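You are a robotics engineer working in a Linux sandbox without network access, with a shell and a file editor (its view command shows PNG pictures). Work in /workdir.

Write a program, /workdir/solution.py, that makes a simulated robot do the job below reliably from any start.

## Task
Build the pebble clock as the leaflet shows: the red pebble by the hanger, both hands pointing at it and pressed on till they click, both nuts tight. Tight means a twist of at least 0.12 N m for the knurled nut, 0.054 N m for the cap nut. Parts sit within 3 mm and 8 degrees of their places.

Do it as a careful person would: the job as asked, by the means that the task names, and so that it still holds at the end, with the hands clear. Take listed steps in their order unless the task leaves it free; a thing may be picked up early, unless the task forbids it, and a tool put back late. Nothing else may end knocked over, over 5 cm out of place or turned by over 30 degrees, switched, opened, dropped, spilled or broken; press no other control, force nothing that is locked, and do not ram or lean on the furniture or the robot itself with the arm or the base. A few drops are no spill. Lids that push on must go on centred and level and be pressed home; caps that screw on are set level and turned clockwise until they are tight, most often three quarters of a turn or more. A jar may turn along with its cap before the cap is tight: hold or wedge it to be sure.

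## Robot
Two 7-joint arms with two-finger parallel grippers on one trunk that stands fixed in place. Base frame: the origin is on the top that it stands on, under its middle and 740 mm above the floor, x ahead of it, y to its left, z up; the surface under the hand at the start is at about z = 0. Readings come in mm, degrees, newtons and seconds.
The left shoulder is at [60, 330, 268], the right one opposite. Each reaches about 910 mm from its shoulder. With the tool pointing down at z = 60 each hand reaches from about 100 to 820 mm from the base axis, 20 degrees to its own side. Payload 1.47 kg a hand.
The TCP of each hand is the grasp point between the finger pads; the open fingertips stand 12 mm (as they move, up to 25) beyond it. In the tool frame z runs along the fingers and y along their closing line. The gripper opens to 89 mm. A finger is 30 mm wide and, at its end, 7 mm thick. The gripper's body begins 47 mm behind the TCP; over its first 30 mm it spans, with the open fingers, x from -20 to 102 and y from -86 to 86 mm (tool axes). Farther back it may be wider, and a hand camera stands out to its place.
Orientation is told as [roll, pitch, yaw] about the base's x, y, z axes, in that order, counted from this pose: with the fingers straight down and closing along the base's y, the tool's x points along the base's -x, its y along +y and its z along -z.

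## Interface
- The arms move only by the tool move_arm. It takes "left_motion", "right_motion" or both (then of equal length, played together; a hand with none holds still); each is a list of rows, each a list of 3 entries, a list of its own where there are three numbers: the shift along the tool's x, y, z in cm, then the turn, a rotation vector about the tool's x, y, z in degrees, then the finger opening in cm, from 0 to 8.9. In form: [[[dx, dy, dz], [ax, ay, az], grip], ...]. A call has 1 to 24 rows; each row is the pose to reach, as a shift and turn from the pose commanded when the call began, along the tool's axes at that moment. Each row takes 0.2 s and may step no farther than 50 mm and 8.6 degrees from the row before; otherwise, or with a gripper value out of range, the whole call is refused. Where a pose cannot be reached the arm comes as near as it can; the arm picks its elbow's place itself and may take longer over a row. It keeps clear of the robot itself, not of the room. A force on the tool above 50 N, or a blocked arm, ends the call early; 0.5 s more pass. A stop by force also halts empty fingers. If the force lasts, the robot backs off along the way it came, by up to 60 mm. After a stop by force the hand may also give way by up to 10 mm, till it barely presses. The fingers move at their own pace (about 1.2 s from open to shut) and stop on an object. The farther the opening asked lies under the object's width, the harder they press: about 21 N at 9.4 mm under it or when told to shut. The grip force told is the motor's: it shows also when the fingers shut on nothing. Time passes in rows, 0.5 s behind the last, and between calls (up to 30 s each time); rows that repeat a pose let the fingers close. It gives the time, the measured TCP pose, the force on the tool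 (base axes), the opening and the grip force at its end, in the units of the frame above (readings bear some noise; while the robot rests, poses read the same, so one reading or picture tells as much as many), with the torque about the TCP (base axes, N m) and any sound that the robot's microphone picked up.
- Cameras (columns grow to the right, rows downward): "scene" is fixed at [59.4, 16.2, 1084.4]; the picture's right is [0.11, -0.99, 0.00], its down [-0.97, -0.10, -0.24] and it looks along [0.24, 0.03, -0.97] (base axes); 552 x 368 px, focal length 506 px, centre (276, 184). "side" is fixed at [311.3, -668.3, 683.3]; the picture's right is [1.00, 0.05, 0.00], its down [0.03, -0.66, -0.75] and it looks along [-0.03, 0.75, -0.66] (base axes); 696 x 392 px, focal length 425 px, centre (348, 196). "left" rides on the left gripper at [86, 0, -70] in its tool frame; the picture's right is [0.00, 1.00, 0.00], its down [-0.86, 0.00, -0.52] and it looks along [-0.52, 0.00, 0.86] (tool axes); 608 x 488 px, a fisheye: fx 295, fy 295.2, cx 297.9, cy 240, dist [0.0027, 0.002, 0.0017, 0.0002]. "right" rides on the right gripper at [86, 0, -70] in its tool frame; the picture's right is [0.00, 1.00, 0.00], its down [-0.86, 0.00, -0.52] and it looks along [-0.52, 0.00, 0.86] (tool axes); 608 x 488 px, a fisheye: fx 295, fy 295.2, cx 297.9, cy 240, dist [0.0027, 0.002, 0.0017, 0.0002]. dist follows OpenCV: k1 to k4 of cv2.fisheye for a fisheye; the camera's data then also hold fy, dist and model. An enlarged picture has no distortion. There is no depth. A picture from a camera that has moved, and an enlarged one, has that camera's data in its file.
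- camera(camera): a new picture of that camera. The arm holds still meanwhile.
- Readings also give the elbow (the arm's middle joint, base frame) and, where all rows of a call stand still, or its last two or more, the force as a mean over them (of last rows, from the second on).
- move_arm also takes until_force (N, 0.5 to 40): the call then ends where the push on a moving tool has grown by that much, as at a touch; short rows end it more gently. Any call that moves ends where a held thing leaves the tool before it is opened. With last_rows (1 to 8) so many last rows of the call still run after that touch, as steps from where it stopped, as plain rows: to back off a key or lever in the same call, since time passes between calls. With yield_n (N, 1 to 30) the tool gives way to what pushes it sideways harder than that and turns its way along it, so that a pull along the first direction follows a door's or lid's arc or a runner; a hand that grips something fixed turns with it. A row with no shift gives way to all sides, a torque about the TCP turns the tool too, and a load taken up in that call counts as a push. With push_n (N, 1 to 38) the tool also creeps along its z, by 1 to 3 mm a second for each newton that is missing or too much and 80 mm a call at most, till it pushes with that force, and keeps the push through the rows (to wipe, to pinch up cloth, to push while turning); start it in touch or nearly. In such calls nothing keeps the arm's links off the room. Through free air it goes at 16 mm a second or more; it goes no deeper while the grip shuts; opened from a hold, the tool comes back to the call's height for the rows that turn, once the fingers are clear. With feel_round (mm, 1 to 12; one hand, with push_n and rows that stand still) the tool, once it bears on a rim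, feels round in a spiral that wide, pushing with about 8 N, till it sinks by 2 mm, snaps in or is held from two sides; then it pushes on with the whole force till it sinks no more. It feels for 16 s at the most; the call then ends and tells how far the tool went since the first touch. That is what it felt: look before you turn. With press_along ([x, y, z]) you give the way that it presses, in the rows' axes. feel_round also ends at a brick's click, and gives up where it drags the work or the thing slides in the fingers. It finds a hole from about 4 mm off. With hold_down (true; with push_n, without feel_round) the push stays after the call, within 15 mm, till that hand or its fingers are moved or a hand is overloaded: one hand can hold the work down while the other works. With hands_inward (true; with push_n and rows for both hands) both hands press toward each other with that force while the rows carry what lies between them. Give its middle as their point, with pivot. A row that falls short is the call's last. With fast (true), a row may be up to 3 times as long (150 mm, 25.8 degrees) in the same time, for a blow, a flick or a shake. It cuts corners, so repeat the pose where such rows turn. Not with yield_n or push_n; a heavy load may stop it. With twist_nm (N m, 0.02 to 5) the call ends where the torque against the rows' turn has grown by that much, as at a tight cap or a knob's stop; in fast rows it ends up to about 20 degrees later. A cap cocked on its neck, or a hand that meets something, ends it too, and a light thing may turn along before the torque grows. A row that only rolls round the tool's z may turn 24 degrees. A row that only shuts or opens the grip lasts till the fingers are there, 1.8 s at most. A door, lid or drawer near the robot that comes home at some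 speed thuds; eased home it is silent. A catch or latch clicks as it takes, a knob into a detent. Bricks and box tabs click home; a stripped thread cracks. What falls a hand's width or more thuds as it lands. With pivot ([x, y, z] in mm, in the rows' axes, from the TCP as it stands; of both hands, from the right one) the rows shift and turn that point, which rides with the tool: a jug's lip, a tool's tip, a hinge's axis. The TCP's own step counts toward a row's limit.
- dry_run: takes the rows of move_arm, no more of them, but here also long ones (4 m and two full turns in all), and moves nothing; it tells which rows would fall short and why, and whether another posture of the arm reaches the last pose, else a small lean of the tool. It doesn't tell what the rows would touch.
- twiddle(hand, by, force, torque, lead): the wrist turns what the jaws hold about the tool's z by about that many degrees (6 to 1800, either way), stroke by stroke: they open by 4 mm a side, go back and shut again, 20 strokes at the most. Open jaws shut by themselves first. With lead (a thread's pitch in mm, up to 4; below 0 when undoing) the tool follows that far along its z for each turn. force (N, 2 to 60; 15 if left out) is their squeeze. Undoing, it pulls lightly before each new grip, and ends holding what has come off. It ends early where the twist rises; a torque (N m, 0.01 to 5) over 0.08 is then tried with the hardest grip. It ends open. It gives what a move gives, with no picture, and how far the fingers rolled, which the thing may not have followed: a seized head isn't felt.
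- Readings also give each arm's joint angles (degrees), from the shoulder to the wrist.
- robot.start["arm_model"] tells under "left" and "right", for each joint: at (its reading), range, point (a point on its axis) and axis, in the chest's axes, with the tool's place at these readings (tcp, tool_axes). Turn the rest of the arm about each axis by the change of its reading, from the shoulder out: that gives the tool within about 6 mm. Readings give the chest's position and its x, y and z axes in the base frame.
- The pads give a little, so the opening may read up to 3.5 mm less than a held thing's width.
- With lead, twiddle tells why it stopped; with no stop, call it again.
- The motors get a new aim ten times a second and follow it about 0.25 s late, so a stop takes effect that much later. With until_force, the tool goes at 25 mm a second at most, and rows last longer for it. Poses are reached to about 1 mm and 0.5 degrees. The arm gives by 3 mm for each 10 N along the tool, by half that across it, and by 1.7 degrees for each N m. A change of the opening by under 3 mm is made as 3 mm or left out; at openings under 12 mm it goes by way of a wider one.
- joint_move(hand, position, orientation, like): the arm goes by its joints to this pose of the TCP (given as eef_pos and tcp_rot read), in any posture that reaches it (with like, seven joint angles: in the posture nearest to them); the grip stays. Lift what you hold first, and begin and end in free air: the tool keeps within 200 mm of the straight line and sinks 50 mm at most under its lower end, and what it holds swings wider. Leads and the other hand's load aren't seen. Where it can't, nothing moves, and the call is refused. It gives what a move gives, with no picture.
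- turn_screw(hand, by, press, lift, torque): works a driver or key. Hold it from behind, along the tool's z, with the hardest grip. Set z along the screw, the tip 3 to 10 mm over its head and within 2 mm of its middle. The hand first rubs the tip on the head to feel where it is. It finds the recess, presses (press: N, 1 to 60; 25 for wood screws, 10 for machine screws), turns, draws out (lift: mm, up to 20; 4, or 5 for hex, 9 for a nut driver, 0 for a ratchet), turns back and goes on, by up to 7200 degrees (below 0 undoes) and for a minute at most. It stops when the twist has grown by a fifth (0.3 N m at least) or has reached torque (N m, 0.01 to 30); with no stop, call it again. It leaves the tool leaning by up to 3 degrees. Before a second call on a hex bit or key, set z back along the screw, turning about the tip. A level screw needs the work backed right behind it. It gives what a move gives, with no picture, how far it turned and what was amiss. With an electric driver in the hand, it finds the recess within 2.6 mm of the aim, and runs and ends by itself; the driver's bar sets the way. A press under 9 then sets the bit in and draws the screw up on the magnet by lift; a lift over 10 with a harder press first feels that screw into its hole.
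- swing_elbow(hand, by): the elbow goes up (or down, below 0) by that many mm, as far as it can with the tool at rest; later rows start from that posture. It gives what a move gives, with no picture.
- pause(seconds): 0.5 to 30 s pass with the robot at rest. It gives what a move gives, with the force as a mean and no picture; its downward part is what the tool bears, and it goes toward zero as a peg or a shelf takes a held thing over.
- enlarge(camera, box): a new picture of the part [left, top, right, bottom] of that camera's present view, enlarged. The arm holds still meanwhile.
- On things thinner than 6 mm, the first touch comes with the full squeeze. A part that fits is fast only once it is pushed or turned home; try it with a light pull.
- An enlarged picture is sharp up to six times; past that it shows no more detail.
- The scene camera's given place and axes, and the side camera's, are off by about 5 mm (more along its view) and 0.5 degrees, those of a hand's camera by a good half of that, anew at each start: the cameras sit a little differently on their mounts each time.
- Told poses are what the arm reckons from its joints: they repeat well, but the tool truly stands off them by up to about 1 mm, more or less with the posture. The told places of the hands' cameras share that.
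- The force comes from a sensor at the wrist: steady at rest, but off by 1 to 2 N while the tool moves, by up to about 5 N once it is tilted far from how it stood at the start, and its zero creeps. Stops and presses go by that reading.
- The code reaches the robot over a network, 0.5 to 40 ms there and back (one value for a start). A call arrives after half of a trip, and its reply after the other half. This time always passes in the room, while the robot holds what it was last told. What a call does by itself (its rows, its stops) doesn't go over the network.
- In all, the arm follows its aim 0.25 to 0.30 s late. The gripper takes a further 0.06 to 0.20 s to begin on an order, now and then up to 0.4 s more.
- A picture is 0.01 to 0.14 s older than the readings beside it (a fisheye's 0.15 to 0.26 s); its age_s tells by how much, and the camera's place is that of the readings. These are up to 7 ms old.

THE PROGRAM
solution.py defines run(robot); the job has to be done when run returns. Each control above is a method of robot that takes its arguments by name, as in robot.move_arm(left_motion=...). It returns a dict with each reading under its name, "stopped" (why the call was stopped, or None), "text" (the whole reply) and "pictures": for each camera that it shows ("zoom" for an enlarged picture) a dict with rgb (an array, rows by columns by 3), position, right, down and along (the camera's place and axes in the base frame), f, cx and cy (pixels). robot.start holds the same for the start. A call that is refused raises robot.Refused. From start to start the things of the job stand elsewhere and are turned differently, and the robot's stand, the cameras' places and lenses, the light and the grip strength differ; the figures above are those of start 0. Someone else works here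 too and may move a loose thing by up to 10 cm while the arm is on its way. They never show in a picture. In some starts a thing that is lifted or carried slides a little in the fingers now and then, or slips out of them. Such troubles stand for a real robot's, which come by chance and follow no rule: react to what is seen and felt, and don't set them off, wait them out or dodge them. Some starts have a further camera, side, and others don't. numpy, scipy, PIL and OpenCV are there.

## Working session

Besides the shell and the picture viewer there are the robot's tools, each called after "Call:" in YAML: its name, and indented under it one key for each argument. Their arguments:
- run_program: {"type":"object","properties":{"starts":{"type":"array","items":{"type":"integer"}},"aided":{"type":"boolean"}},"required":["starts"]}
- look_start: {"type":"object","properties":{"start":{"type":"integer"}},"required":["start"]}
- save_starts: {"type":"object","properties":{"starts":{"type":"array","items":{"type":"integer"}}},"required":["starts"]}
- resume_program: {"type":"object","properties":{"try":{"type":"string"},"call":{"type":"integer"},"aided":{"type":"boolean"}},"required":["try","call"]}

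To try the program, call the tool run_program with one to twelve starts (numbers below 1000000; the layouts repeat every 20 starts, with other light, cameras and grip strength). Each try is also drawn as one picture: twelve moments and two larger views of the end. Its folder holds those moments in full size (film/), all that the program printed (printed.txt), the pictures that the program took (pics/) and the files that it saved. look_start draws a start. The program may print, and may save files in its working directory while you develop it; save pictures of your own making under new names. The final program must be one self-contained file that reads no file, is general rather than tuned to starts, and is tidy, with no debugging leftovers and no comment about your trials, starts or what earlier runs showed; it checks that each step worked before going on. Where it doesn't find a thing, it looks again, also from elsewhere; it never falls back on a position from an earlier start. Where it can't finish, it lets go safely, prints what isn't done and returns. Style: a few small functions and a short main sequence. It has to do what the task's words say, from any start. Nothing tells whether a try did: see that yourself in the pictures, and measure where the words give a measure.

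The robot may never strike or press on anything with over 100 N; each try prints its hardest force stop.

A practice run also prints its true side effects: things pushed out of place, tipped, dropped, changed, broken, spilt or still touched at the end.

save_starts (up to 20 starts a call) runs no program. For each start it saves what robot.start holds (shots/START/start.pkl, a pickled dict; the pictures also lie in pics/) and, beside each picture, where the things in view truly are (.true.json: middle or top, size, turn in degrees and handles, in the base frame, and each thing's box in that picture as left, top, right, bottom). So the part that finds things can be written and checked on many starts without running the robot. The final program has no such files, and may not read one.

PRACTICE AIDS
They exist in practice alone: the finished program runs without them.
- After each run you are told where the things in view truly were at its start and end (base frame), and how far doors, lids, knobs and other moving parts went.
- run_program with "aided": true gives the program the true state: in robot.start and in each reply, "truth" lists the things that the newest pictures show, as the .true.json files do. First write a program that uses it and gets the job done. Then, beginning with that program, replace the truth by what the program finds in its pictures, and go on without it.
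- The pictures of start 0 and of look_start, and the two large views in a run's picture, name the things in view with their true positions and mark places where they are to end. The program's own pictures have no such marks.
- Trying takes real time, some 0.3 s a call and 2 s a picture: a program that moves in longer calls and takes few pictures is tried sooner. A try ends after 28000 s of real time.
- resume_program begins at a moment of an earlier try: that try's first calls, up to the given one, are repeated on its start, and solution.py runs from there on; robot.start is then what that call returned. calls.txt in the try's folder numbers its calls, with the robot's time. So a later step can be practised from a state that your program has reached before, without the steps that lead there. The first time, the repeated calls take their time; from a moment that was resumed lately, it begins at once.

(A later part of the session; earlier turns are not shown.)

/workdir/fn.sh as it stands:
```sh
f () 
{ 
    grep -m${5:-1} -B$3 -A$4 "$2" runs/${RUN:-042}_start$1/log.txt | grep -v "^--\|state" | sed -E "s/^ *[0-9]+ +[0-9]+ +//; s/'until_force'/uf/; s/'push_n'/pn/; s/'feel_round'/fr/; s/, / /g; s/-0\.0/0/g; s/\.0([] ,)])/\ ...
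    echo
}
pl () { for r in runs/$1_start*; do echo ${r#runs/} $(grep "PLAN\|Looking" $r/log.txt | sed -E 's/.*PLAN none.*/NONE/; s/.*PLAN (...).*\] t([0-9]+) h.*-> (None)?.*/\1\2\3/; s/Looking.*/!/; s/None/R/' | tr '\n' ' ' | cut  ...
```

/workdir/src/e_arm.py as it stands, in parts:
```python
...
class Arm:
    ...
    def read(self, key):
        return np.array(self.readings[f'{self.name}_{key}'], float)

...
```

Call:
run_program:
  starts: [217,220,223,215,61,63,69,74,99,90,65,77]
  aided: true

```text
start 217: the program ran to its end; ended at 702 s after 371 calls; force stops 0; side effects: none; picture: runs/055_start217/film.png
truly, at the start (base frame, mm): clock dial middle [298.0, 44.0, 33.0], turned -94.0 degrees; pegged pebble middle [349.0, -200.0, 24.0], turned -152.0 degrees; pegged pebble middle [264.0, 366.0, 23.0], turned 85.0 degrees; pegged pebble middle [264.0, 310.0, 23.0], turned -155.0 degrees; pegged pebble middle [349.0, -260.0, 24.0], turned 14.0 degrees; pegged pebble middle [264.0, 254.0, 23.0], turned 43.0 degrees; pegged pebble middle [320.0, 366.0, 23.0], turned -129.0 degrees; pegged pebble middle [470.0, -119.0, 14.0], turned -160.0 degrees; pegged pebble middle [320.0, 310.0, 23.0], turned -136.0 degrees; pegged pebble middle [320.0, 254.0, 23.0], turned 129.0 degrees; pegged pebble middle [463.0, -294.0, 9.0], turned 124.0 degrees; pegged pebble middle [376.0, 366.0, 23.0], turned 177.0 degrees; pegged pebble middle [376.0, 310.0, 23.0], turned -177.0 degrees; knurled nut middle [290.0, -208.0, 18.0], turned 90.0 degrees; hour hand middle [130.0, -171.0, 5.0], turned 141.0 degrees; minute hand middle [255.0, -302.0, 13.0], turned -90.0 degrees
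truly, at the end (base frame, mm): clock dial middle [297.0, 44.0, 33.0], turned -94.0 degrees; pegged pebble middle [349.0, -200.0, 24.0], turned -152.0 degrees; pegged pebble middle [264.0, 366.0, 23.0], turned 85.0 degrees; pegged pebble middle [264.0, 310.0, 23.0], turned -155.0 degrees; pegged pebble middle [349.0, -260.0, 24.0], turned 14.0 degrees; pegged pebble middle [264.0, 254.0, 23.0], turned 43.0 degrees; pegged pebble middle [320.0, 366.0, 23.0], turned -129.0 degrees; pegged pebble middle [470.0, -119.0, 14.0], turned -160.0 degrees; pegged pebble middle [320.0, 310.0, 23.0], turned -136.0 degrees; pegged pebble middle [320.0, 254.0, 23.0], turned 129.0 degrees; pegged pebble middle [463.0, -294.0, 9.0], turned 124.0 degrees; pegged pebble middle [376.0, 366.0, 23.0], turned 177.0 degrees; pegged pebble middle [376.0, 310.0, 23.0], turned -177.0 degrees; knurled nut middle [282.0, 45.0, 38.0], turned 90.0 degrees; hour hand middle [297.0, 43.0, 48.0], turned -96.0 degrees; minute hand middle [305.0, 43.0, 57.0], turned -93.0 degrees
Not done: red pebble, grey pebble, grey pebble, black pebble, grey pebble, grey pebble, black pebble, grey peb x1
 670   702 end

start 220: the program ran to its end; ended at 768 s after 399 calls; force stops 0; side effects: none; picture: runs/055_start220/film.png
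truly, at the start (base frame, mm): clock dial middle [315.0, 71.0, 33.0], turned -95.0 degrees; pegged pebble middle [360.0, -212.0, 24.0], turned -168.0 degrees; pegged pebble middle [264.0, 366.0, 23.0], turned 85.0 degrees; pegged pebble middle [264.0, 310.0, 23.0], turned -155.0 degrees; pegged pebble middle [300.0, -285.0, 17.0], turned 76.0 degrees; pegged pebble middle [264.0, 254.0, 23.0], turned 43.0 degrees; pegged pebble middle [320.0, 366.0, 23.0], turned -129.0 degrees; pegged pebble middle [402.0, -136.0, 14.0], turned -154.0 degrees; pegged pebble middle [320.0, 310.0, 23.0], turned -136.0 degrees; pegged pebble middle [320.0, 254.0, 23.0], turned 129.0 degrees; pegged pebble middle [399.0, -284.0, 24.0], turned -113.0 degrees; pegged pebble middle [376.0, 366.0, 23.0], turned 177.0 degrees; pegged pebble middle [376.0, 310.0, 23.0], turned -177.0 degrees; knurled nut middle [300.0, -203.0, 18.0], turned 74.0 degrees; hour hand middle [229.0, -96.0, 5.0], turned -125.0 degrees; minute hand middle [214.0, -297.0, 15.0], turned -55.0 degrees
truly, at the end (base frame, mm): clock dial middle [315.0, 70.0, 33.0], turned -95.0 degrees; pegged pebble middle [360.0, -212.0, 24.0], turned -168.0 degrees; pegged pebble middle [264.0, 366.0, 23.0], turned 85.0 degrees; pegged pebble middle [264.0, 310.0, 23.0], turned -155.0 degrees; pegged pebble middle [300.0, -285.0, 17.0], turned 76.0 degrees; pegged pebble middle [264.0, 254.0, 23.0], turned 43.0 degrees; pegged pebble middle [320.0, 366.0, 23.0], turned -129.0 degrees; pegged pebble middle [402.0, -136.0, 14.0], turned -154.0 degrees; pegged pebble middle [320.0, 310.0, 23.0], turned -136.0 degrees; pegged pebble middle [320.0, 254.0, 23.0], turned 129.0 degrees; pegged pebble middle [399.0, -284.0, 24.0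], turned -113.0 degrees; pegged pebble middle [376.0, 366.0, 23.0], turned 177.0 degrees; pegged pebble middle [376.0, 310.0, 23.0], turned -177.0 degrees; knurled nut middle [300.0, 72.0, 38.0], turned 72.0 degrees; hour hand middle [316.0, 70.0, 48.0], turned -96.0 degrees; minute hand middle [324.0, 70.0, 57.0], turned -95.0 degrees
Not done: red pebble, grey pebble, grey pebble, black pebble, grey pebble, grey pebble, black pebble, grey peb x1
 743   768 end

start 223: the program ran to its end; ended at 623 s after 317 calls; force stops 0; side effects: none; picture: runs/055_start223/film.png
truly, at the start (base frame, mm): clock dial middle [341.0, 68.0, 33.0], turned -95.0 degrees; pegged pebble middle [341.0, -223.0, 24.0], turned -157.0 degrees; pegged pebble middle [264.0, 366.0, 23.0], turned 85.0 degrees; pegged pebble middle [264.0, 310.0, 23.0], turned -155.0 degrees; pegged pebble middle [336.0, -282.0, 24.0], turned 9.0 degrees; pegged pebble middle [264.0, 254.0, 23.0], turned 43.0 degrees; pegged pebble middle [320.0, 366.0, 23.0], turned -129.0 degrees; pegged pebble middle [417.0, -111.0, 14.0], turned 42.0 degrees; pegged pebble middle [320.0, 310.0, 23.0], turned -136.0 degrees; pegged pebble middle [320.0, 254.0, 23.0], turned 129.0 degrees; pegged pebble middle [480.0, -230.0, 14.0], turned 42.0 degrees; pegged pebble middle [376.0, 366.0, 23.0], turned 177.0 degrees; pegged pebble middle [376.0, 310.0, 23.0], turned -177.0 degrees; knurled nut middle [281.0, -226.0, 18.0], turned 86.0 degrees; hour hand middle [227.0, -155.0, 13.0], turned -60.0 degrees; minute hand middle [244.0, -332.0, 13.0], turned -96.0 degrees
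truly, at the end (base frame, mm): clock dial middle [342.0, 68.0, 33.0], turned -95.0 degrees; pegged pebble middle [341.0, -223.0, 24.0], turned -157.0 degrees; pegged pebble middle [264.0, 366.0, 23.0], turned 85.0 degrees; pegged pebble middle [264.0, 310.0, 23.0], turned -155.0 degrees; pegged pebble middle [336.0, -282.0, 24.0], turned 9.0 degrees; pegged pebble middle [264.0, 254.0, 23.0], turned 43.0 degrees; pegged pebble middle [320.0, 366.0, 23.0], turned -129.0 degrees; pegged pebble middle [417.0, -111.0, 14.0], turned 42.0 degrees; pegged pebble middle [320.0, 310.0, 23.0], turned -136.0 degrees; pegged pebble middle [320.0, 254.0, 23.0], turned 129.0 degrees; pegged pebble middle [480.0, -230.0, 14.0], turned 42.0 degrees; pegged pebble middle [376.0, 366.0, 23.0], turned 177.0 degrees; pegged pebble middle [376.0, 310.0, 23.0], turned -177.0 degrees; knurled nut middle [327.0, 70.0, 38.0], turned 83.0 degrees; hour hand middle [342.0, 68.0, 48.0], turned -95.0 degrees; minute hand middle [350.0, 68.0, 57.0], turned -95.0 degrees
Not done: red pebble, grey pebble, grey pebble, black pebble, grey pebble, grey pebble, black pebble, grey peb x1
 608   623 end

start 215: the program ran to its end; ended at 662 s after 358 calls; force stops 0; side effects: none; picture: runs/055_start215/film.png
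truly, at the start (base frame, mm): clock dial middle [317.0, 50.0, 33.0], turned -88.0 degrees; pegged pebble middle [260.0, -123.0, 14.0], turned 41.0 degrees; pegged pebble middle [264.0, 366.0, 23.0], turned 85.0 degrees; pegged pebble middle [264.0, 310.0, 23.0], turned -155.0 degrees; pegged pebble middle [344.0, -275.0, 24.0], turned 16.0 degrees; pegged pebble middle [264.0, 254.0, 23.0], turned 43.0 degrees; pegged pebble middle [320.0, 366.0, 23.0], turned -129.0 degrees; pegged pebble middle [438.0, -163.0, 14.0], turned -158.0 degrees; pegged pebble middle [320.0, 310.0, 23.0], turned -136.0 degrees; pegged pebble middle [320.0, 254.0, 23.0], turned 129.0 degrees; pegged pebble middle [483.0, -250.0, 14.0], turned -47.0 degrees; pegged pebble middle [376.0, 366.0, 23.0], turned 177.0 degrees; pegged pebble middle [376.0, 310.0, 23.0], turned -177.0 degrees; knurled nut middle [283.0, -225.0, 18.0], turned 92.0 degrees; hour hand middle [158.0, -108.0, 5.0], turned 116.0 degrees; minute hand middle [203.0, -361.0, 10.0], turned -10.0 degrees
truly, at the end (base frame, mm): clock dial middle [317.0, 49.0, 33.0], turned -88.0 degrees; pegged pebble middle [260.0, -123.0, 14.0], turned 41.0 degrees; pegged pebble middle [264.0, 366.0, 23.0], turned 85.0 degrees; pegged pebble middle [264.0, 310.0, 23.0], turned -155.0 degrees; pegged pebble middle [344.0, -275.0, 24.0], turned 16.0 degrees; pegged pebble middle [264.0, 254.0, 23.0], turned 43.0 degrees; pegged pebble middle [320.0, 366.0, 23.0], turned -129.0 degrees; pegged pebble middle [438.0, -163.0, 14.0], turned -158.0 degrees; pegged pebble middle [320.0, 310.0, 23.0], turned -136.0 degrees; pegged pebble middle [320.0, 254.0, 23.0], turned 129.0 degrees; pegged pebble middle [483.0, -250.0, 14.0], turned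 -47.0 degrees; pegged pebble middle [376.0, 366.0, 23.0], turned 177.0 degrees; pegged pebble middle [376.0, 310.0, 23.0], turned -177.0 degrees; knurled nut middle [302.0, 49.0, 38.0], turned 99.0 degrees; hour hand middle [317.0, 48.0, 48.0], turned -92.0 degrees; minute hand middle [325.0, 48.0, 57.0], turned -91.0 degrees
Not done: red pebble, grey pebble, grey pebble, black pebble, grey pebble, grey pebble, black pebble, grey peb x1
 642   661 end

start 61: the program ran to its end; ended at 691 s after 363 calls; force stops 0; side effects: none; picture: runs/055_start61/film.png
truly, at the start (base frame, mm): clock dial middle [228.0, 94.0, 33.0], turned 70.0 degrees; pegged pebble middle [311.0, -72.0, 14.0], turned -39.0 degrees; pegged pebble middle [214.0, 416.0, 23.0], turned 85.0 degrees; pegged pebble middle [214.0, 360.0, 23.0], turned -155.0 degrees; pegged pebble middle [299.0, -210.0, 24.0], turned 14.0 degrees; pegged pebble middle [214.0, 304.0, 23.0], turned 43.0 degrees; pegged pebble middle [270.0, 416.0, 23.0], turned -129.0 degrees; pegged pebble middle [393.0, -159.0, 14.0], turned 136.0 degrees; pegged pebble middle [270.0, 360.0, 23.0], turned -136.0 degrees; pegged pebble middle [270.0, 304.0, 23.0], turned 129.0 degrees; pegged pebble middle [405.0, -235.0, 14.0], turned 7.0 degrees; pegged pebble middle [326.0, 416.0, 23.0], turned 177.0 degrees; pegged pebble middle [326.0, 360.0, 23.0], turned -177.0 degrees; knurled nut middle [240.0, -158.0, 18.0], turned 90.0 degrees; hour hand middle [228.0, -106.0, 13.0], turned -26.0 degrees; minute hand middle [228.0, -322.0, 5.0], turned 127.0 degrees
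truly, at the end (base frame, mm): clock dial middle [228.0, 94.0, 33.0], turned 70.0 degrees; pegged pebble middle [311.0, -72.0, 14.0], turned -39.0 degrees; pegged pebble middle [214.0, 416.0, 23.0], turned 85.0 degrees; pegged pebble middle [214.0, 360.0, 23.0], turned -155.0 degrees; pegged pebble middle [299.0, -210.0, 24.0], turned 14.0 degrees; pegged pebble middle [214.0, 304.0, 23.0], turned 43.0 degrees; pegged pebble middle [270.0, 416.0, 23.0], turned -129.0 degrees; pegged pebble middle [393.0, -159.0, 14.0], turned 136.0 degrees; pegged pebble middle [270.0, 360.0, 23.0], turned -136.0 degrees; pegged pebble middle [270.0, 304.0, 23.0], turned 129.0 degrees; pegged pebble middle [405.0, -235.0, 14.0], turned 7.0 degrees; pegged pebble middle [326.0, 416.0, 23.0], turned 177.0 degrees; pegged pebble middle [326.0, 360.0, 23.0], turned -177.0 degrees; knurled nut middle [242.0, 89.0, 38.0], turned 93.0 degrees; hour hand middle [227.0, 95.0, 48.0], turned 70.0 degrees; minute hand middle [220.0, 97.0, 57.0], turned 71.0 degrees
Not done: red pebble, grey pebble, grey pebble, black pebble, grey pebble, grey pebble, black pebble, grey peb x1
 690   690 end

start 63: the program ran to its end; ended at 739 s after 394 calls; force stops 0; side effects: none; picture: runs/055_start63/film.png
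truly, at the start (base frame, mm): clock dial middle [341.0, 68.0, 33.0], turned -95.0 degrees; pegged pebble middle [341.0, -223.0, 24.0], turned -157.0 degrees; pegged pebble middle [264.0, 366.0, 23.0], turned 85.0 degrees; pegged pebble middle [264.0, 310.0, 23.0], turned -155.0 degrees; pegged pebble middle [336.0, -282.0, 24.0], turned 9.0 degrees; pegged pebble middle [264.0, 254.0, 23.0], turned 43.0 degrees; pegged pebble middle [320.0, 366.0, 23.0], turned -129.0 degrees; pegged pebble middle [417.0, -111.0, 14.0], turned 42.0 degrees; pegged pebble middle [320.0, 310.0, 23.0], turned -136.0 degrees; pegged pebble middle [320.0, 254.0, 23.0], turned 129.0 degrees; pegged pebble middle [480.0, -230.0, 14.0], turned 42.0 degrees; pegged pebble middle [376.0, 366.0, 23.0], turned 177.0 degrees; pegged pebble middle [376.0, 310.0, 23.0], turned -177.0 degrees; knurled nut middle [281.0, -226.0, 18.0], turned 86.0 degrees; hour hand middle [227.0, -155.0, 13.0], turned -60.0 degrees; minute hand middle [244.0, -332.0, 13.0], turned -96.0 degrees
truly, at the end (base frame, mm): clock dial middle [341.0, 66.0, 33.0], turned -95.0 degrees; pegged pebble middle [341.0, -223.0, 24.0], turned -157.0 degrees; pegged pebble middle [264.0, 366.0, 23.0], turned 85.0 degrees; pegged pebble middle [264.0, 310.0, 23.0], turned -155.0 degrees; pegged pebble middle [336.0, -282.0, 24.0], turned 9.0 degrees; pegged pebble middle [264.0, 254.0, 23.0], turned 43.0 degrees; pegged pebble middle [320.0, 366.0, 23.0], turned -129.0 degrees; pegged pebble middle [474.0, -173.0, 14.0], turned 73.0 degrees; pegged pebble middle [320.0, 310.0, 23.0], turned -136.0 degrees; pegged pebble middle [320.0, 254.0, 23.0], turned 129.0 degrees; pegged pebble middle [480.0, -230.0, 14.0], turned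 42.0 degrees; pegged pebble middle [376.0, 366.0, 23.0], turned 177.0 degrees; pegged pebble middle [376.0, 310.0, 23.0], turned -177.0 degrees; knurled nut middle [326.0, 67.0, 38.0], turned 88.0 degrees; hour hand middle [341.0, 66.0, 49.0], turned -94.0 degrees; minute hand middle [350.0, 67.0, 57.0], turned -90.0 degrees
Not done: red pebble, grey pebble, grey pebble, black pebble, grey pebble, grey pebble, black pebble, grey peb x1
 708   739 end

start 69: the program ran to its end; ended at 677 s after 359 calls; force stops 0; side effects: none; picture: runs/055_start69/film.png
truly, at the start (base frame, mm): clock dial middle [341.0, 37.0, 33.0], turned -91.0 degrees; pegged pebble middle [349.0, -200.0, 24.0], turned -152.0 degrees; pegged pebble middle [264.0, 366.0, 23.0], turned 85.0 degrees; pegged pebble middle [264.0, 310.0, 23.0], turned -155.0 degrees; pegged pebble middle [349.0, -260.0, 24.0], turned 14.0 degrees; pegged pebble middle [264.0, 254.0, 23.0], turned 43.0 degrees; pegged pebble middle [320.0, 366.0, 23.0], turned -129.0 degrees; pegged pebble middle [421.0, -158.0, 22.0], turned 92.0 degrees; pegged pebble middle [320.0, 310.0, 23.0], turned -136.0 degrees; pegged pebble middle [320.0, 254.0, 23.0], turned 129.0 degrees; pegged pebble middle [457.0, -240.0, 14.0], turned 17.0 degrees; pegged pebble middle [376.0, 366.0, 23.0], turned 177.0 degrees; pegged pebble middle [376.0, 310.0, 23.0], turned -177.0 degrees; knurled nut middle [290.0, -208.0, 18.0], turned 90.0 degrees; hour hand middle [241.0, -125.0, 10.0], turned -17.0 degrees; minute hand middle [290.0, -396.0, 5.0], turned -93.0 degrees
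truly, at the end (base frame, mm): clock dial middle [340.0, 36.0, 33.0], turned -91.0 degrees; pegged pebble middle [349.0, -200.0, 24.0], turned -152.0 degrees; pegged pebble middle [264.0, 366.0, 23.0], turned 85.0 degrees; pegged pebble middle [264.0, 310.0, 23.0], turned -155.0 degrees; pegged pebble middle [349.0, -260.0, 24.0], turned 14.0 degrees; pegged pebble middle [264.0, 254.0, 23.0], turned 43.0 degrees; pegged pebble middle [320.0, 366.0, 23.0], turned -129.0 degrees; pegged pebble middle [421.0, -159.0, 22.0], turned 92.0 degrees; pegged pebble middle [320.0, 310.0, 23.0], turned -136.0 degrees; pegged pebble middle [320.0, 254.0, 23.0], turned 129.0 degrees; pegged pebble middle [457.0, -240.0, 14.0], turned 17.0 degrees; pegged pebble middle [376.0, 366.0, 23.0], turned 177.0 degrees; pegged pebble middle [376.0, 310.0, 23.0], turned -177.0 degrees; knurled nut middle [326.0, 36.0, 38.0], turned 93.0 degrees; hour hand middle [341.0, 36.0, 48.0], turned -90.0 degrees; minute hand middle [349.0, 36.0, 57.0], turned -91.0 degrees
Not done: red pebble, grey pebble, grey pebble, black pebble, grey pebble, grey pebble, black pebble, grey peb x1
 665   676 end

start 74: the program ran to its end; ended at 654 s after 350 calls; force stops 0; side effects: none; picture: runs/055_start74/film.png
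truly, at the start (base frame, mm): clock dial middle [326.0, 30.0, 33.0], turned 8.0 degrees; pegged pebble middle [349.0, -200.0, 24.0], turned -152.0 degrees; pegged pebble middle [264.0, 366.0, 23.0], turned 85.0 degrees; pegged pebble middle [264.0, 310.0, 23.0], turned -155.0 degrees; pegged pebble middle [349.0, -260.0, 24.0], turned 14.0 degrees; pegged pebble middle [264.0, 254.0, 23.0], turned 43.0 degrees; pegged pebble middle [320.0, 366.0, 23.0], turned -129.0 degrees; pegged pebble middle [465.0, -180.0, 14.0], turned -19.0 degrees; pegged pebble middle [320.0, 310.0, 23.0], turned -136.0 degrees; pegged pebble middle [320.0, 254.0, 23.0], turned 129.0 degrees; pegged pebble middle [446.0, -267.0, 14.0], turned -90.0 degrees; pegged pebble middle [376.0, 366.0, 23.0], turned 177.0 degrees; pegged pebble middle [376.0, 310.0, 23.0], turned -177.0 degrees; knurled nut middle [290.0, -208.0, 18.0], turned 90.0 degrees; hour hand middle [242.0, -160.0, 13.0], turned -1.0 degrees; minute hand middle [268.0, -430.0, 5.0], turned -173.0 degrees
truly, at the end (base frame, mm): clock dial middle [327.0, 30.0, 33.0], turned 8.0 degrees; pegged pebble middle [349.0, -200.0, 24.0], turned -152.0 degrees; pegged pebble middle [264.0, 366.0, 23.0], turned 85.0 degrees; pegged pebble middle [264.0, 310.0, 23.0], turned -155.0 degrees; pegged pebble middle [349.0, -260.0, 24.0], turned 14.0 degrees; pegged pebble middle [264.0, 254.0, 23.0], turned 43.0 degrees; pegged pebble middle [320.0, 366.0, 23.0], turned -129.0 degrees; pegged pebble middle [465.0, -180.0, 14.0], turned -19.0 degrees; pegged pebble middle [320.0, 310.0, 23.0], turned -136.0 degrees; pegged pebble middle [320.0, 254.0, 23.0], turned 129.0 degrees; pegged pebble middle [446.0, -267.0, 14.0], turned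 -90.0 degrees; pegged pebble middle [376.0, 366.0, 23.0], turned 177.0 degrees; pegged pebble middle [376.0, 310.0, 23.0], turned -177.0 degrees; knurled nut middle [329.0, 16.0, 38.0], turned 114.0 degrees; hour hand middle [325.0, 31.0, 48.0], turned 14.0 degrees; minute hand middle [324.0, 39.0, 57.0], turned 13.0 degrees
Not done: red pebble, grey pebble, grey pebble, black pebble, grey pebble, grey pebble, black pebble, grey peb x1
 630   654 end

start 99: the program ran to its end; ended at 1179 s after 680 calls; force stops 0; side effects: none; picture: runs/055_start99/film.png
truly, at the start (base frame, mm): clock dial middle [317.0, 106.0, 33.0], turned 173.0 degrees; pegged pebble middle [298.0, -156.0, 17.0], turned 62.0 degrees; pegged pebble middle [264.0, 416.0, 23.0], turned 85.0 degrees; pegged pebble middle [264.0, 360.0, 23.0], turned -155.0 degrees; pegged pebble middle [330.0, -205.0, 24.0], turned 12.0 degrees; pegged pebble middle [264.0, 304.0, 23.0], turned 43.0 degrees; pegged pebble middle [320.0, 416.0, 23.0], turned -129.0 degrees; pegged pebble middle [464.0, -126.0, 14.0], turned -74.0 degrees; pegged pebble middle [320.0, 360.0, 23.0], turned -136.0 degrees; pegged pebble middle [320.0, 304.0, 23.0], turned 129.0 degrees; pegged pebble middle [387.0, -207.0, 24.0], turned -99.0 degrees; pegged pebble middle [376.0, 416.0, 23.0], turned 177.0 degrees; pegged pebble middle [376.0, 360.0, 23.0], turned -177.0 degrees; knurled nut middle [271.0, -151.0, 18.0], turned 93.0 degrees; hour hand middle [189.0, -101.0, 13.0], turned -114.0 degrees; minute hand middle [278.0, -337.0, 5.0], turned 93.0 degrees
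truly, at the end (base frame, mm): clock dial middle [316.0, 107.0, 33.0], turned 173.0 degrees; pegged pebble middle [298.0, -156.0, 17.0], turned 62.0 degrees; pegged pebble middle [264.0, 416.0, 23.0], turned 85.0 degrees; pegged pebble middle [264.0, 360.0, 23.0], turned -155.0 degrees; pegged pebble middle [330.0, -205.0, 24.0], turned 12.0 degrees; pegged pebble middle [264.0, 304.0, 23.0], turned 43.0 degrees; pegged pebble middle [320.0, 416.0, 23.0], turned -129.0 degrees; pegged pebble middle [464.0, -126.0, 14.0], turned -74.0 degrees; pegged pebble middle [320.0, 360.0, 23.0], turned -136.0 degrees; pegged pebble middle [320.0, 304.0, 23.0], turned 129.0 degrees; pegged pebble middle [387.0, -207.0, 24.0], turned -99.0 degrees; pegged pebble middle [376.0, 416.0, 23.0], turned 177.0 degrees; pegged pebble middle [376.0, 360.0, 23.0], turned -177.0 degrees; knurled nut middle [318.0, 121.0, 38.0], turned 100.0 degrees; hour hand middle [315.0, 106.0, 48.0], turned 172.0 degrees; minute hand middle [315.0, 98.0, 57.0], turned 174.0 degrees
a part is out of reach x1
Not done: red pebble, grey pebble, grey pebble, black pebble, grey pebble, grey pebble, black pebble, grey peb x1
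1093  1179 end

start 90: the program ran to its end; ended at 711 s after 372 calls; force stops 0; side effects: none; picture: runs/055_start90/film.png
truly, at the start (base frame, mm): clock dial middle [296.0, 48.0, 33.0], turned -92.0 degrees; pegged pebble middle [358.0, -221.0, 24.0], turned -157.0 degrees; pegged pebble middle [264.0, 366.0, 23.0], turned 85.0 degrees; pegged pebble middle [264.0, 310.0, 23.0], turned -155.0 degrees; pegged pebble middle [353.0, -280.0, 24.0], turned 9.0 degrees; pegged pebble middle [264.0, 254.0, 23.0], turned 43.0 degrees; pegged pebble middle [320.0, 366.0, 23.0], turned -129.0 degrees; pegged pebble middle [401.0, -106.0, 14.0], turned 96.0 degrees; pegged pebble middle [320.0, 310.0, 23.0], turned -136.0 degrees; pegged pebble middle [320.0, 254.0, 23.0], turned 129.0 degrees; pegged pebble middle [456.0, -306.0, 14.0], turned 55.0 degrees; pegged pebble middle [376.0, 366.0, 23.0], turned 177.0 degrees; pegged pebble middle [376.0, 310.0, 23.0], turned -177.0 degrees; knurled nut middle [298.0, -224.0, 18.0], turned 86.0 degrees; hour hand middle [203.0, -142.0, 6.0], turned 95.0 degrees; minute hand middle [226.0, -307.0, 13.0], turned -81.0 degrees
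truly, at the end (base frame, mm): clock dial middle [296.0, 48.0, 33.0], turned -92.0 degrees; pegged pebble middle [358.0, -221.0, 24.0], turned -157.0 degrees; pegged pebble middle [264.0, 366.0, 23.0], turned 85.0 degrees; pegged pebble middle [264.0, 310.0, 23.0], turned -155.0 degrees; pegged pebble middle [353.0, -280.0, 24.0], turned 9.0 degrees; pegged pebble middle [264.0, 254.0, 23.0], turned 43.0 degrees; pegged pebble middle [320.0, 366.0, 23.0], turned -129.0 degrees; pegged pebble middle [401.0, -106.0, 14.0], turned 96.0 degrees; pegged pebble middle [320.0, 310.0, 23.0], turned -136.0 degrees; pegged pebble middle [320.0, 254.0, 23.0], turned 129.0 degrees; pegged pebble middle [456.0, -306.0, 14.0], turned 55.0 degrees; pegged pebble middle [376.0, 366.0, 23.0], turned 177.0 degrees; pegged pebble middle [376.0, 310.0, 23.0], turned -177.0 degrees; knurled nut middle [281.0, 49.0, 38.0], turned 87.0 degrees; hour hand middle [296.0, 48.0, 48.0], turned -92.0 degrees; minute hand middle [304.0, 48.0, 57.0], turned -93.0 degrees
Not done: red pebble, grey pebble, grey pebble, black pebble, grey pebble, grey pebble, black pebble, grey peb x1
 697   711 end

start 65: the program ran to its end; ended at 648 s after 343 calls; force stops 0; side effects: none; picture: runs/055_start65/film.png
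truly, at the start (base frame, mm): clock dial middle [326.0, 55.0, 33.0], turned -85.0 degrees; pegged pebble middle [349.0, -200.0, 24.0], turned -152.0 degrees; pegged pebble middle [264.0, 366.0, 23.0], turned 85.0 degrees; pegged pebble middle [264.0, 310.0, 23.0], turned -155.0 degrees; pegged pebble middle [349.0, -260.0, 24.0], turned 14.0 degrees; pegged pebble middle [264.0, 254.0, 23.0], turned 43.0 degrees; pegged pebble middle [320.0, 366.0, 23.0], turned -129.0 degrees; pegged pebble middle [444.0, -192.0, 14.0], turned -139.0 degrees; pegged pebble middle [320.0, 310.0, 23.0], turned -136.0 degrees; pegged pebble middle [320.0, 254.0, 23.0], turned 129.0 degrees; pegged pebble middle [496.0, -234.0, 14.0], turned -3.0 degrees; pegged pebble middle [376.0, 366.0, 23.0], turned 177.0 degrees; pegged pebble middle [376.0, 310.0, 23.0], turned -177.0 degrees; knurled nut middle [290.0, -208.0, 18.0], turned 90.0 degrees; hour hand middle [215.0, -104.0, 5.0], turned -80.0 degrees; minute hand middle [230.0, -367.0, 5.0], turned 173.0 degrees
truly, at the end (base frame, mm): clock dial middle [326.0, 56.0, 33.0], turned -85.0 degrees; pegged pebble middle [349.0, -200.0, 24.0], turned -152.0 degrees; pegged pebble middle [264.0, 366.0, 23.0], turned 85.0 degrees; pegged pebble middle [264.0, 310.0, 23.0], turned -155.0 degrees; pegged pebble middle [349.0, -260.0, 24.0], turned 14.0 degrees; pegged pebble middle [264.0, 254.0, 23.0], turned 43.0 degrees; pegged pebble middle [320.0, 366.0, 23.0], turned -129.0 degrees; pegged pebble middle [444.0, -192.0, 14.0], turned -139.0 degrees; pegged pebble middle [320.0, 310.0, 23.0], turned -136.0 degrees; pegged pebble middle [320.0, 254.0, 23.0], turned 129.0 degrees; pegged pebble middle [496.0, -234.0, 14.0],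 turned -3.0 degrees; pegged pebble middle [376.0, 366.0, 23.0], turned 177.0 degrees; pegged pebble middle [376.0, 310.0, 23.0], turned -177.0 degrees; knurled nut middle [312.0, 55.0, 38.0], turned 87.0 degrees; hour hand middle [327.0, 56.0, 48.0], turned -85.0 degrees; minute hand middle [335.0, 55.0, 57.0], turned -91.0 degrees
Not done: red pebble, grey pebble, grey pebble, black pebble, grey pebble, grey pebble, black pebble, grey peb x1
 621   648 end

start 77: the program ran to its end; ended at 808 s after 455 calls; force stops 0; side effects: none; picture: runs/055_start77/film.png
truly, at the start (base frame, mm): clock dial middle [298.0, 44.0, 33.0], turned -94.0 degrees; pegged pebble middle [349.0, -200.0, 24.0], turned -152.0 degrees; pegged pebble middle [264.0, 366.0, 23.0], turned 85.0 degrees; pegged pebble middle [264.0, 310.0, 23.0], turned -155.0 degrees; pegged pebble middle [349.0, -260.0, 24.0], turned 14.0 degrees; pegged pebble middle [264.0, 254.0, 23.0], turned 43.0 degrees; pegged pebble middle [320.0, 366.0, 23.0], turned -129.0 degrees; pegged pebble middle [470.0, -119.0, 14.0], turned -160.0 degrees; pegged pebble middle [320.0, 310.0, 23.0], turned -136.0 degrees; pegged pebble middle [320.0, 254.0, 23.0], turned 129.0 degrees; pegged pebble middle [463.0, -294.0, 9.0], turned 124.0 degrees; pegged pebble middle [376.0, 366.0, 23.0], turned 177.0 degrees; pegged pebble middle [376.0, 310.0, 23.0], turned -177.0 degrees; knurled nut middle [290.0, -208.0, 18.0], turned 90.0 degrees; hour hand middle [130.0, -171.0, 5.0], turned 141.0 degrees; minute hand middle [255.0, -302.0, 13.0], turned -90.0 degrees
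truly, at the end (base frame, mm): clock dial middle [298.0, 45.0, 33.0], turned -94.0 degrees; pegged pebble middle [349.0, -200.0, 24.0], turned -152.0 degrees; pegged pebble middle [264.0, 366.0, 23.0], turned 85.0 degrees; pegged pebble middle [264.0, 310.0, 23.0], turned -155.0 degrees; pegged pebble middle [349.0, -260.0, 24.0], turned 14.0 degrees; pegged pebble middle [264.0, 254.0, 23.0], turned 43.0 degrees; pegged pebble middle [320.0, 366.0, 23.0], turned -129.0 degrees; pegged pebble middle [470.0, -119.0, 14.0], turned -160.0 degrees; pegged pebble middle [320.0, 310.0, 23.0], turned -136.0 degrees; pegged pebble middle [320.0, 254.0, 23.0], turned 129.0 degrees; pegged pebble middle [463.0, -294.0, 9.0], turned 124.0 degrees; pegged pebble middle [376.0, 366.0, 23.0], turned 177.0 degrees; pegged pebble middle [376.0, 310.0, 23.0], turned -177.0 degrees; knurled nut middle [283.0, 46.0, 38.0], turned 85.0 degrees; hour hand middle [299.0, 45.0, 48.0], turned -93.0 degrees; minute hand middle [307.0, 45.0, 57.0], turned -91.0 degrees
Not done: red pebble, grey pebble, grey pebble, black pebble, grey pebble, grey pebble, black pebble, grey peb x1
 759   808 end
```

```bash
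cd /workdir && python3 yw.py 055; . ./fn.sh; pl 055
```

```text
055_start215 
   hou lean-10 off12.5 tip10: inj-20 T-21 (NO n2 .00 +0) O-20 (OK n40 .61 -20) G-21 T-4 (NO n2 .00 +0) O-1 (OK n51 .64 -1) G-5 T-4 P-4* O-4 (OK n51 .70 -4) 
   min lean-35 off12.5 tip26: inj-20 T-21 (NO n10 .00 -1) O-19 (OK n48 .69 -19) G-19 T-4 (NO n8 .00 +0) O-4 (OK n47 .69 -3) G-5 T-3 P-3* O-3 (OK n48 .84 -2)
055_start217 
   hou lean-20 off12.5 tip20: inj-20 T-20 (NO n2 .00 +0) O-18 (NO n37 .00 -10) (OK n43 .64 -18) 
   hou lean6 off-10.7 tip0: T-3 (NO n3 .00 +0) O-3 (OK n35 .65 -2) G-4 T-2 P-2* O-2 (OK n34 .70 -1) 
   min lean-28 off12.5 tip28: inj0 T+1 (OK n72 .91 +1) T+0 P+1* O+1 (OK n72 .93 +0)
055_start220 
   hou lean0 off7.0 tip0: inj-20 T-19 (NO n3 .00 +0) O-19 (NO n43 .48 -15) (OK n56 .65 -20) 
   hou lean0 off3.5 tip5: T-1 (NO n2 .00 +0) O+0 (OK n41 .69 -1) G-1 T+0 P+0* O-1 (OK n36 .77 +1) 
   min lean0 off0.0 tip0: inj0 T+1 (OK n59 .89 +1) T+0 P+0* O+0 (OK n84 .82 +0)
055_start223 
   hou lean0 off10.7 tip0: inj-7 T-7 (OK n76 .83 -8) T-2 (OK n74 .82 -3) T-1 P+0* O+0 (OK n19 .86 -1) 
   min lean-28 off12.5 tip28: inj0 T+0 (OK n75 .93 -0) T+0 P+0* O+0 (OK n75 .93 -1)
055_start61 
   hou lean-10 off12.5 tip10: inj-20 T-20 (NO n8 .00 +0) O-22 (OK n36 .64 -23) G-20 T-1 (NO n3 .00 +0) O-3 (OK n39 .83 -2) G-2 T+0 P+0* O+0 (OK n41 .87 +0) 
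   min lean-20 off12.5 tip20: inj0 T+1 (NO n6 .00 +0) O-1 (OK n40 .68 -1) G+0 T+1 P+1* O+1 (OK n41 .80 -0)
055_start63 
   hou lean0 off10.7 tip0: inj12 T+12 (OK n59 .91 +12) T+3 (OK n47 .87 +3) T+2 P+3* O+4 (OK n15 .82 +3) 
   min lean-28 off12.5 tip28: inj20 T+21 (OK n68 .90 +18) T+6 (OK n67 .85 +3) T+5 P+5* O+5 (OK n74 .92 +4)
055_start65 
   hou lean0 off10.7 tip0: inj7 T+7 (OK n63 .78 +8) T+1 (OK n83 .81 +3) T+0 P+0* O+0 (OK n97 .78 +0) 
   min lean-28 off12.5 tip28: inj-7 T-6 (NO n5 .00 +0) O-6 (OK n44 .62 -2) G-6 T-5 P-6* O-6 (OK n46 .87 -6)
055_start69 
   hou lean-14 off12.5 tip0: inj20 T+18 (OK n59 .82 +20) T+1 (OK n47 .89 +3) T+0 P+1* O+1 (OK n78 .88 +1) 
   min lean-10 off12.5 tip10: inj0 T+0 (OK n62 .89 +0) T+0 P+0* O+0 (OK n81 .91 -0)
055_start74 
   hou lean-10 off9.0 tip10: inj20 T+21 (NO n6 .00 +0) O+20 (OK n83 .56 +10) G+21 T+14 (NO n3 .00 +0) O+14 (OK n30 .56 +8) G+14 T+9 (NO n3 .00 +0) O+4 (OK n48 .58 +4) G+8 T+6 P+6* O+6 (OK n41 .79 +6) 
   min lean-20 off12.5 tip20: inj12 T+11 (NO n6 .00 +0) O+9 (OK n47 .71 +9) G+10 T+4 (NO n8 .00 +0) O+4 (OK n47 .70 +3) G+6 T+5 P+5* O+5 (OK n47 .81 +4)
055_start77 
   hou lean-20 off12.5 tip20: inj20 T+20 (NO n4 .00 +0) O+20 (OK n33 .73 +20) G+20 T+3 (NO n3 .00 +0) O+3 (OK n32 .75 +3) G+2 T+1 P+1* O+1 (OK n30 .68 +1) 
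   min lean-28 off12.5 tip28: inj20 T+21 (OK n69 .91 +20) T+4 (OK n71 .90 +3) T+2 P+2* O+3 (OK n72 .93 +2)
055_start90 
   hou lean0 off0.0 tip0: inj12 G+11 G+11 G+11 G+11 T+11 (OK n44 .77 +13) T+1 (OK n44 .81 +3) T+0 P+0* O+0 O+0 (OK n80 .85 +0) 
   min lean-28 off12.5 tip28: inj0 G-1 T-1 (OK n69 .95 -0) T-1 P-1* O-1 O-1 (OK n90 .93 -0)
055_start99 !a part is out of reach 
   hou lean0 off12.5 tip26: inj-7 T-7 (NO n4 .00 +0) O-7 (OK n107 .82 -7) G-7 T-3 (NO n4 .00 +0) O-3 (OK n105 .84 -3) G-2 T-1 P-1* O-1 (OK n104 .81 -1) 
   min lean-20 off12.5 tip20: inj7 T+6 (NO n8 .00 +0) O+10 (OK n41 .71 +9) G+9 T+4 (NO n8 .00 +0) O+3 (OK n39 .64 +0) G+1 T+1 P+1* O+1 (OK n38 .85 +2)
055_start215 knu0 hou0 min10
055_start217 knu0 hou0 hou6 min0
055_start220 knu0 hou0 hou5 min26R min0
055_start223 knu0 hou0 min0
055_start61 knu0 hou0 min0
055_start63 knu0 hou0 min0
055_start65 knu0 hou0 min0
055_start69 knu0 hou15 min0
055_start74 knu0 hou0 min0
055_start77 knu0 hou0 min0
055_start90 knu0 hou90R hou0 min0
055_start99 knu0R knu0 NONE ! hou26 min0
```

```bash
cd /workdir && cat > m4.py <<'E'
import sys,re,glob,cv2,numpy as np
ims=[]
for a in sys.argv[2:]:
    s,*ks=a.split(':'); d=f'runs/{sys.argv[1]}_start{s}'
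    L=open(d+'/log.txt').read().split('\n')
    N=[]
    for i,l in enumerate(L):
        m=re.search(r'inspect #(\d+) (hour|minute).* \[[\d.]+, [\d.]+, (4|5|6)\d\.\d\]',l)
        if m: N.append((int(m[1]),re.search(r' n \d+ sc \S+',l)[0]))
    for k in ks:
        n,t=N[int(k)]; im=cv2.resize(cv2.imread(d+'/%04d_ins.jpg'%n),(400,400)); cv2.putText(im,f'{s} {n}{t}',(5,20),0,.55,(0,255,255),2); ims.append(im)
while len(ims)%4: ims.append(ims[0]*0)
cv2.imwrite('/tmp/m.png',np.vstack([np.hstack(ims[i:i+4]) for i in range(0,len(ims),4)]))
E
python3 m4.py 055 74:0:1:2:3 65:3:4:5 215:2 61:0:5:6 99:0
```

```text
(no output)
```

View /tmp/m.png

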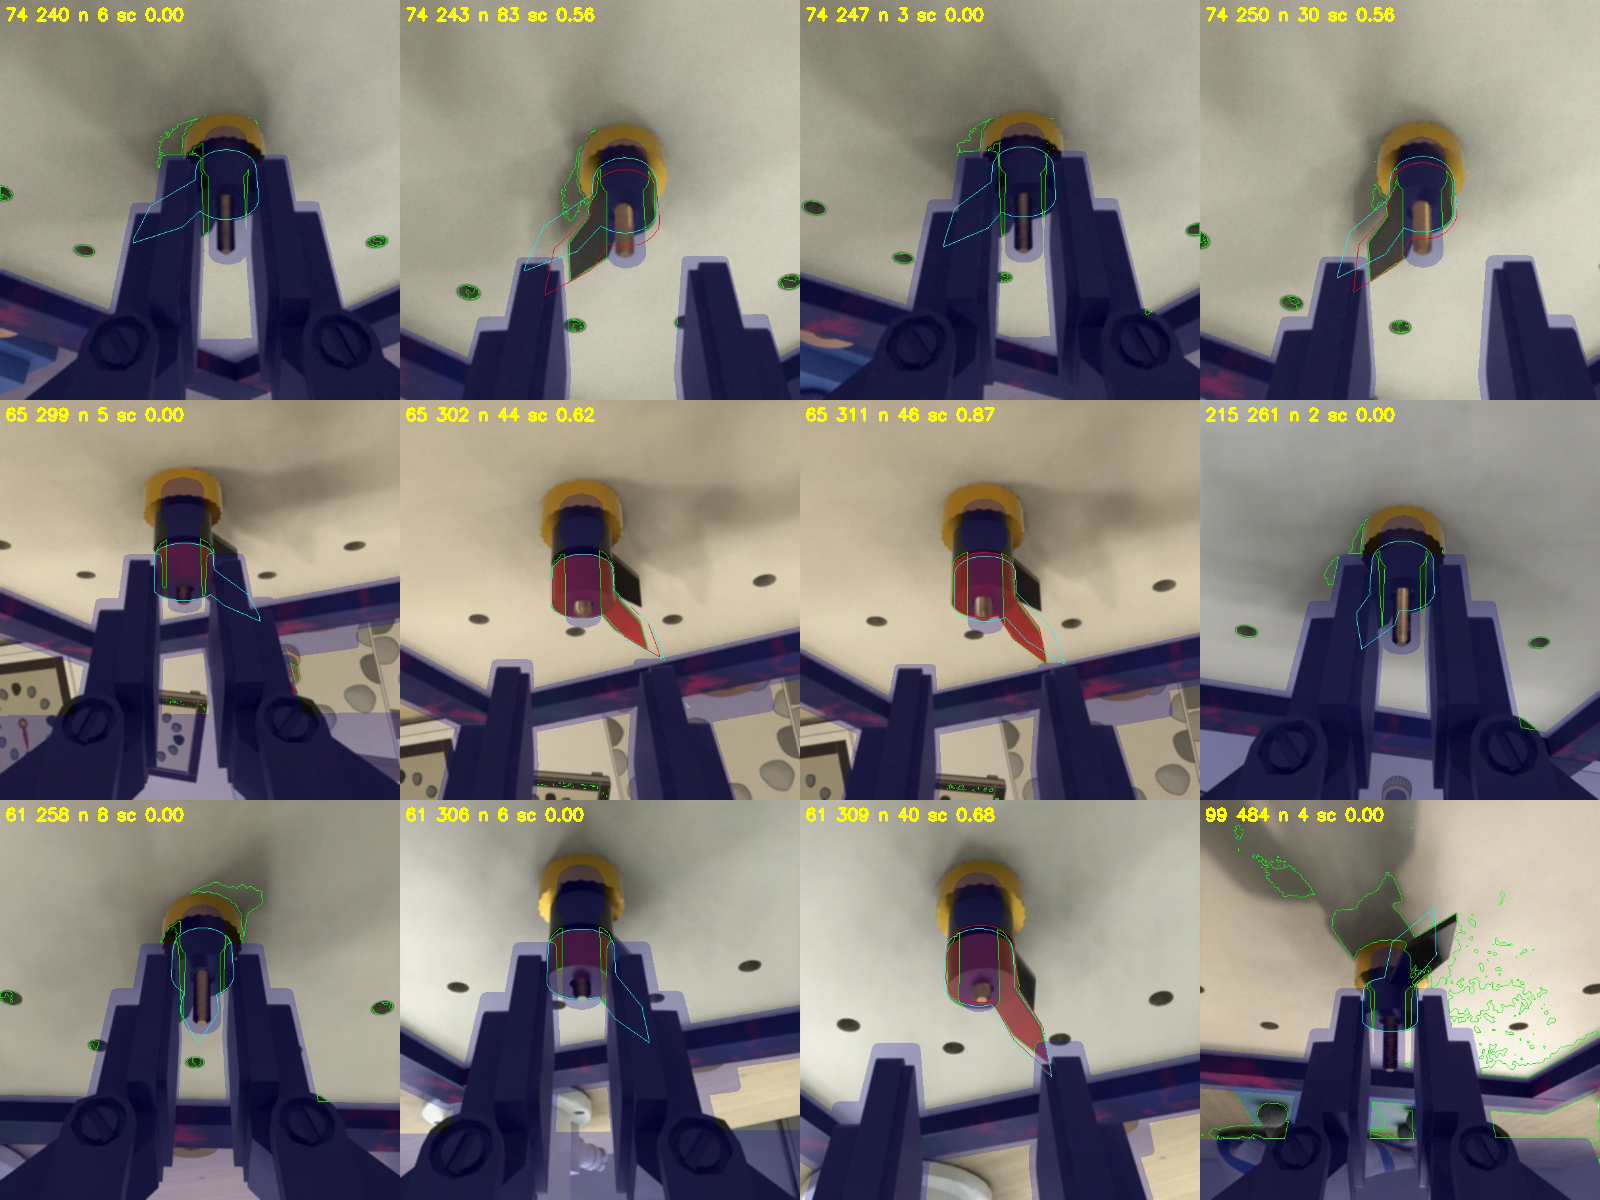

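```bash
cd /workdir && cat > yw2.py <<'E'
import glob,re,sys
n=0;H={}
for d in sorted(glob.glob('runs/0[3-5]*_start*')):
    if d[5:8]=='055': continue
    try: L=open(d+'/log.txt').read().split('\n')
    except: continue
    on=False; dial=0
    for l in L:
        m=re.search(r"dial .*'true'.*, (-?[\d.]+)\)",l)
        if m: dial=float(m[1])
        if 'PLAN' in l:
            on=('PLAN hour' in l or 'PLAN minute' in l) and '-> [0' in l; head=l; g=False
        if on:
            if 'gauge' in l: g=True
            m=re.search(r'#\d+ . (\d+) (\{.*?\}).*g([\d.]+)/(\d+) \[z([\d.]+) t(\d+) y(-?[\d.]+)\](.*)',l)
            if m and g and float(m[5])<(52 if 'hour' in head else 61):
                e=(float(m[7])+90-dial+180)%360-180; on=False
                H.setdefault(d[5:8],[]).append(round(e))
                if abs(e)>2.5: print(d[5:],e,re.sub(r'.*PLAN','',head)[:130])
for k,v in H.items(): print(k,len(v),sorted(v))
E
python3 yw2.py; grep -l FLAT src_0*/*.py | head; grep -l "def aim" src_0*/*.py
```

```text
042_start2 3.0  minute [198.9, -373.2, 4.9] t0 h-134 r yaw -156 lean -28 roll 0 off 12.5 depth 2.0 w 14.9 hold 2.0 -> [0.0, 0.0] [222.0, 35.0, 83
044_start25 3.0  minute [232.0, -345.2, 4.9] t0 h-97 r yaw -119 lean -28 roll 0 off 12.5 depth 2.0 w 14.9 hold 2.0 -> [0.0, 0.0] [312.0, 54.0, 83.
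044_start35 -3.0  minute [196.7, -383.4, 5.9] t10 h79 r yaw -258 lean -35 roll -3 off 12.5 depth 2.0 w 14.9 hold 2.0 -> [0.0, 0.0] [303.0, 50.0, 83
044_start36 4.0  minute [258.2, -378.6, 6.1] t12 h103 r yaw 80 lean -28 roll 1 off 12.5 depth 1.2 w 14.9 hold 1.2 -> [0.0, 0.0] [321.0, 65.0, 83.0
045_start41 3.0  hour h [222.2, -119.7, 13.0] t0 h64 l yaw 86 lean -10 roll -0 off 12.5 depth 2.0 w 14.9 hold 2.0 -> [0.0, 0.0] [235.0, 89.0, 72.0
045_start48 -3.0  hour h [265.1, -130.0, 13.1] t20 h135 r yaw -250 lean 18 roll 9 off -12.5 depth 2.0 w 14.9 hold 2.0 -> [0.0, 0.0] [310.0, 63.0, 7
045_start53 3.0  minute [188.9, -260.4, 4.6] t0 h124 r yaw -214 lean -28 roll -0 off 12.5 depth 2.0 w 14.9 hold 2.0 -> [0.0, 0.0] [280.0, 48.0, 83
045_start59 -7.0  hour h [178.1, -93.5, 7.2] t26 h-28 l yaw -183 lean 0 roll -1 off 12.5 depth 2.0 w 14.9 hold 2.0 -> [0.0, 0.0] [319.0, 119.0, 73.
045_start59 -6.0  hour h [314.0, 135.5, 42.5] t37 h-116 r yaw -82 lean 0 roll 16 off -12.5 depth 2.0 w 14.9 hold 2.0 -> [0.0, 0.0] [320.0, 116.0, 7
038 2 [-2, 1]
039 9 [-1, -1, -1, -1, 0, 0, 0, 0, 0]
042 13 [-1, -1, 0, 0, 0, 0, 0, 0, 0, 0, 1, 1, 3]
043 1 [2]
044 22 [-3, -2, -1, -1, 0, 0, 0, 0, 0, 0, 0, 1, 1, 1, 1, 1, 1, 1, 2, 2, 3, 4]
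045 23 [-7, -6, -3, -2, -1, -1, -1, -1, 0, 0, 0, 0, 0, 0, 0, 0, 1, 1, 1, 1, 2, 3, 3]
046 24 [-2, -1, -1, -1, -1, -1, -1, 0, 0, 0, 0, 0, 0, 0, 0, 0, 0, 0, 0, 1, 1, 1, 1, 1]
051 20 [-2, -1, -1, -1, -1, 0, 0, 0, 0, 0, 0, 0, 0, 0, 0, 1, 1, 1, 1, 2]
053 4 [-1, 0, 0, 1]
src_036/b_kit.py
src_036/f_plan.py
src_039/b_kit.py
src_039/f_plan.py
src_042/b_kit.py
src_042/f_plan.py
src_044/b_kit.py
src_044/f_plan.py
src_045/b_kit.py
src_045/f_plan.py
src_036/g_job.py
src_039/g_job.py
src_042/g_job.py
src_044/g_job.py
src_045/g_job.py
src_046/g_job.py
src_047/g_job.py
src_053/g_job.py
```

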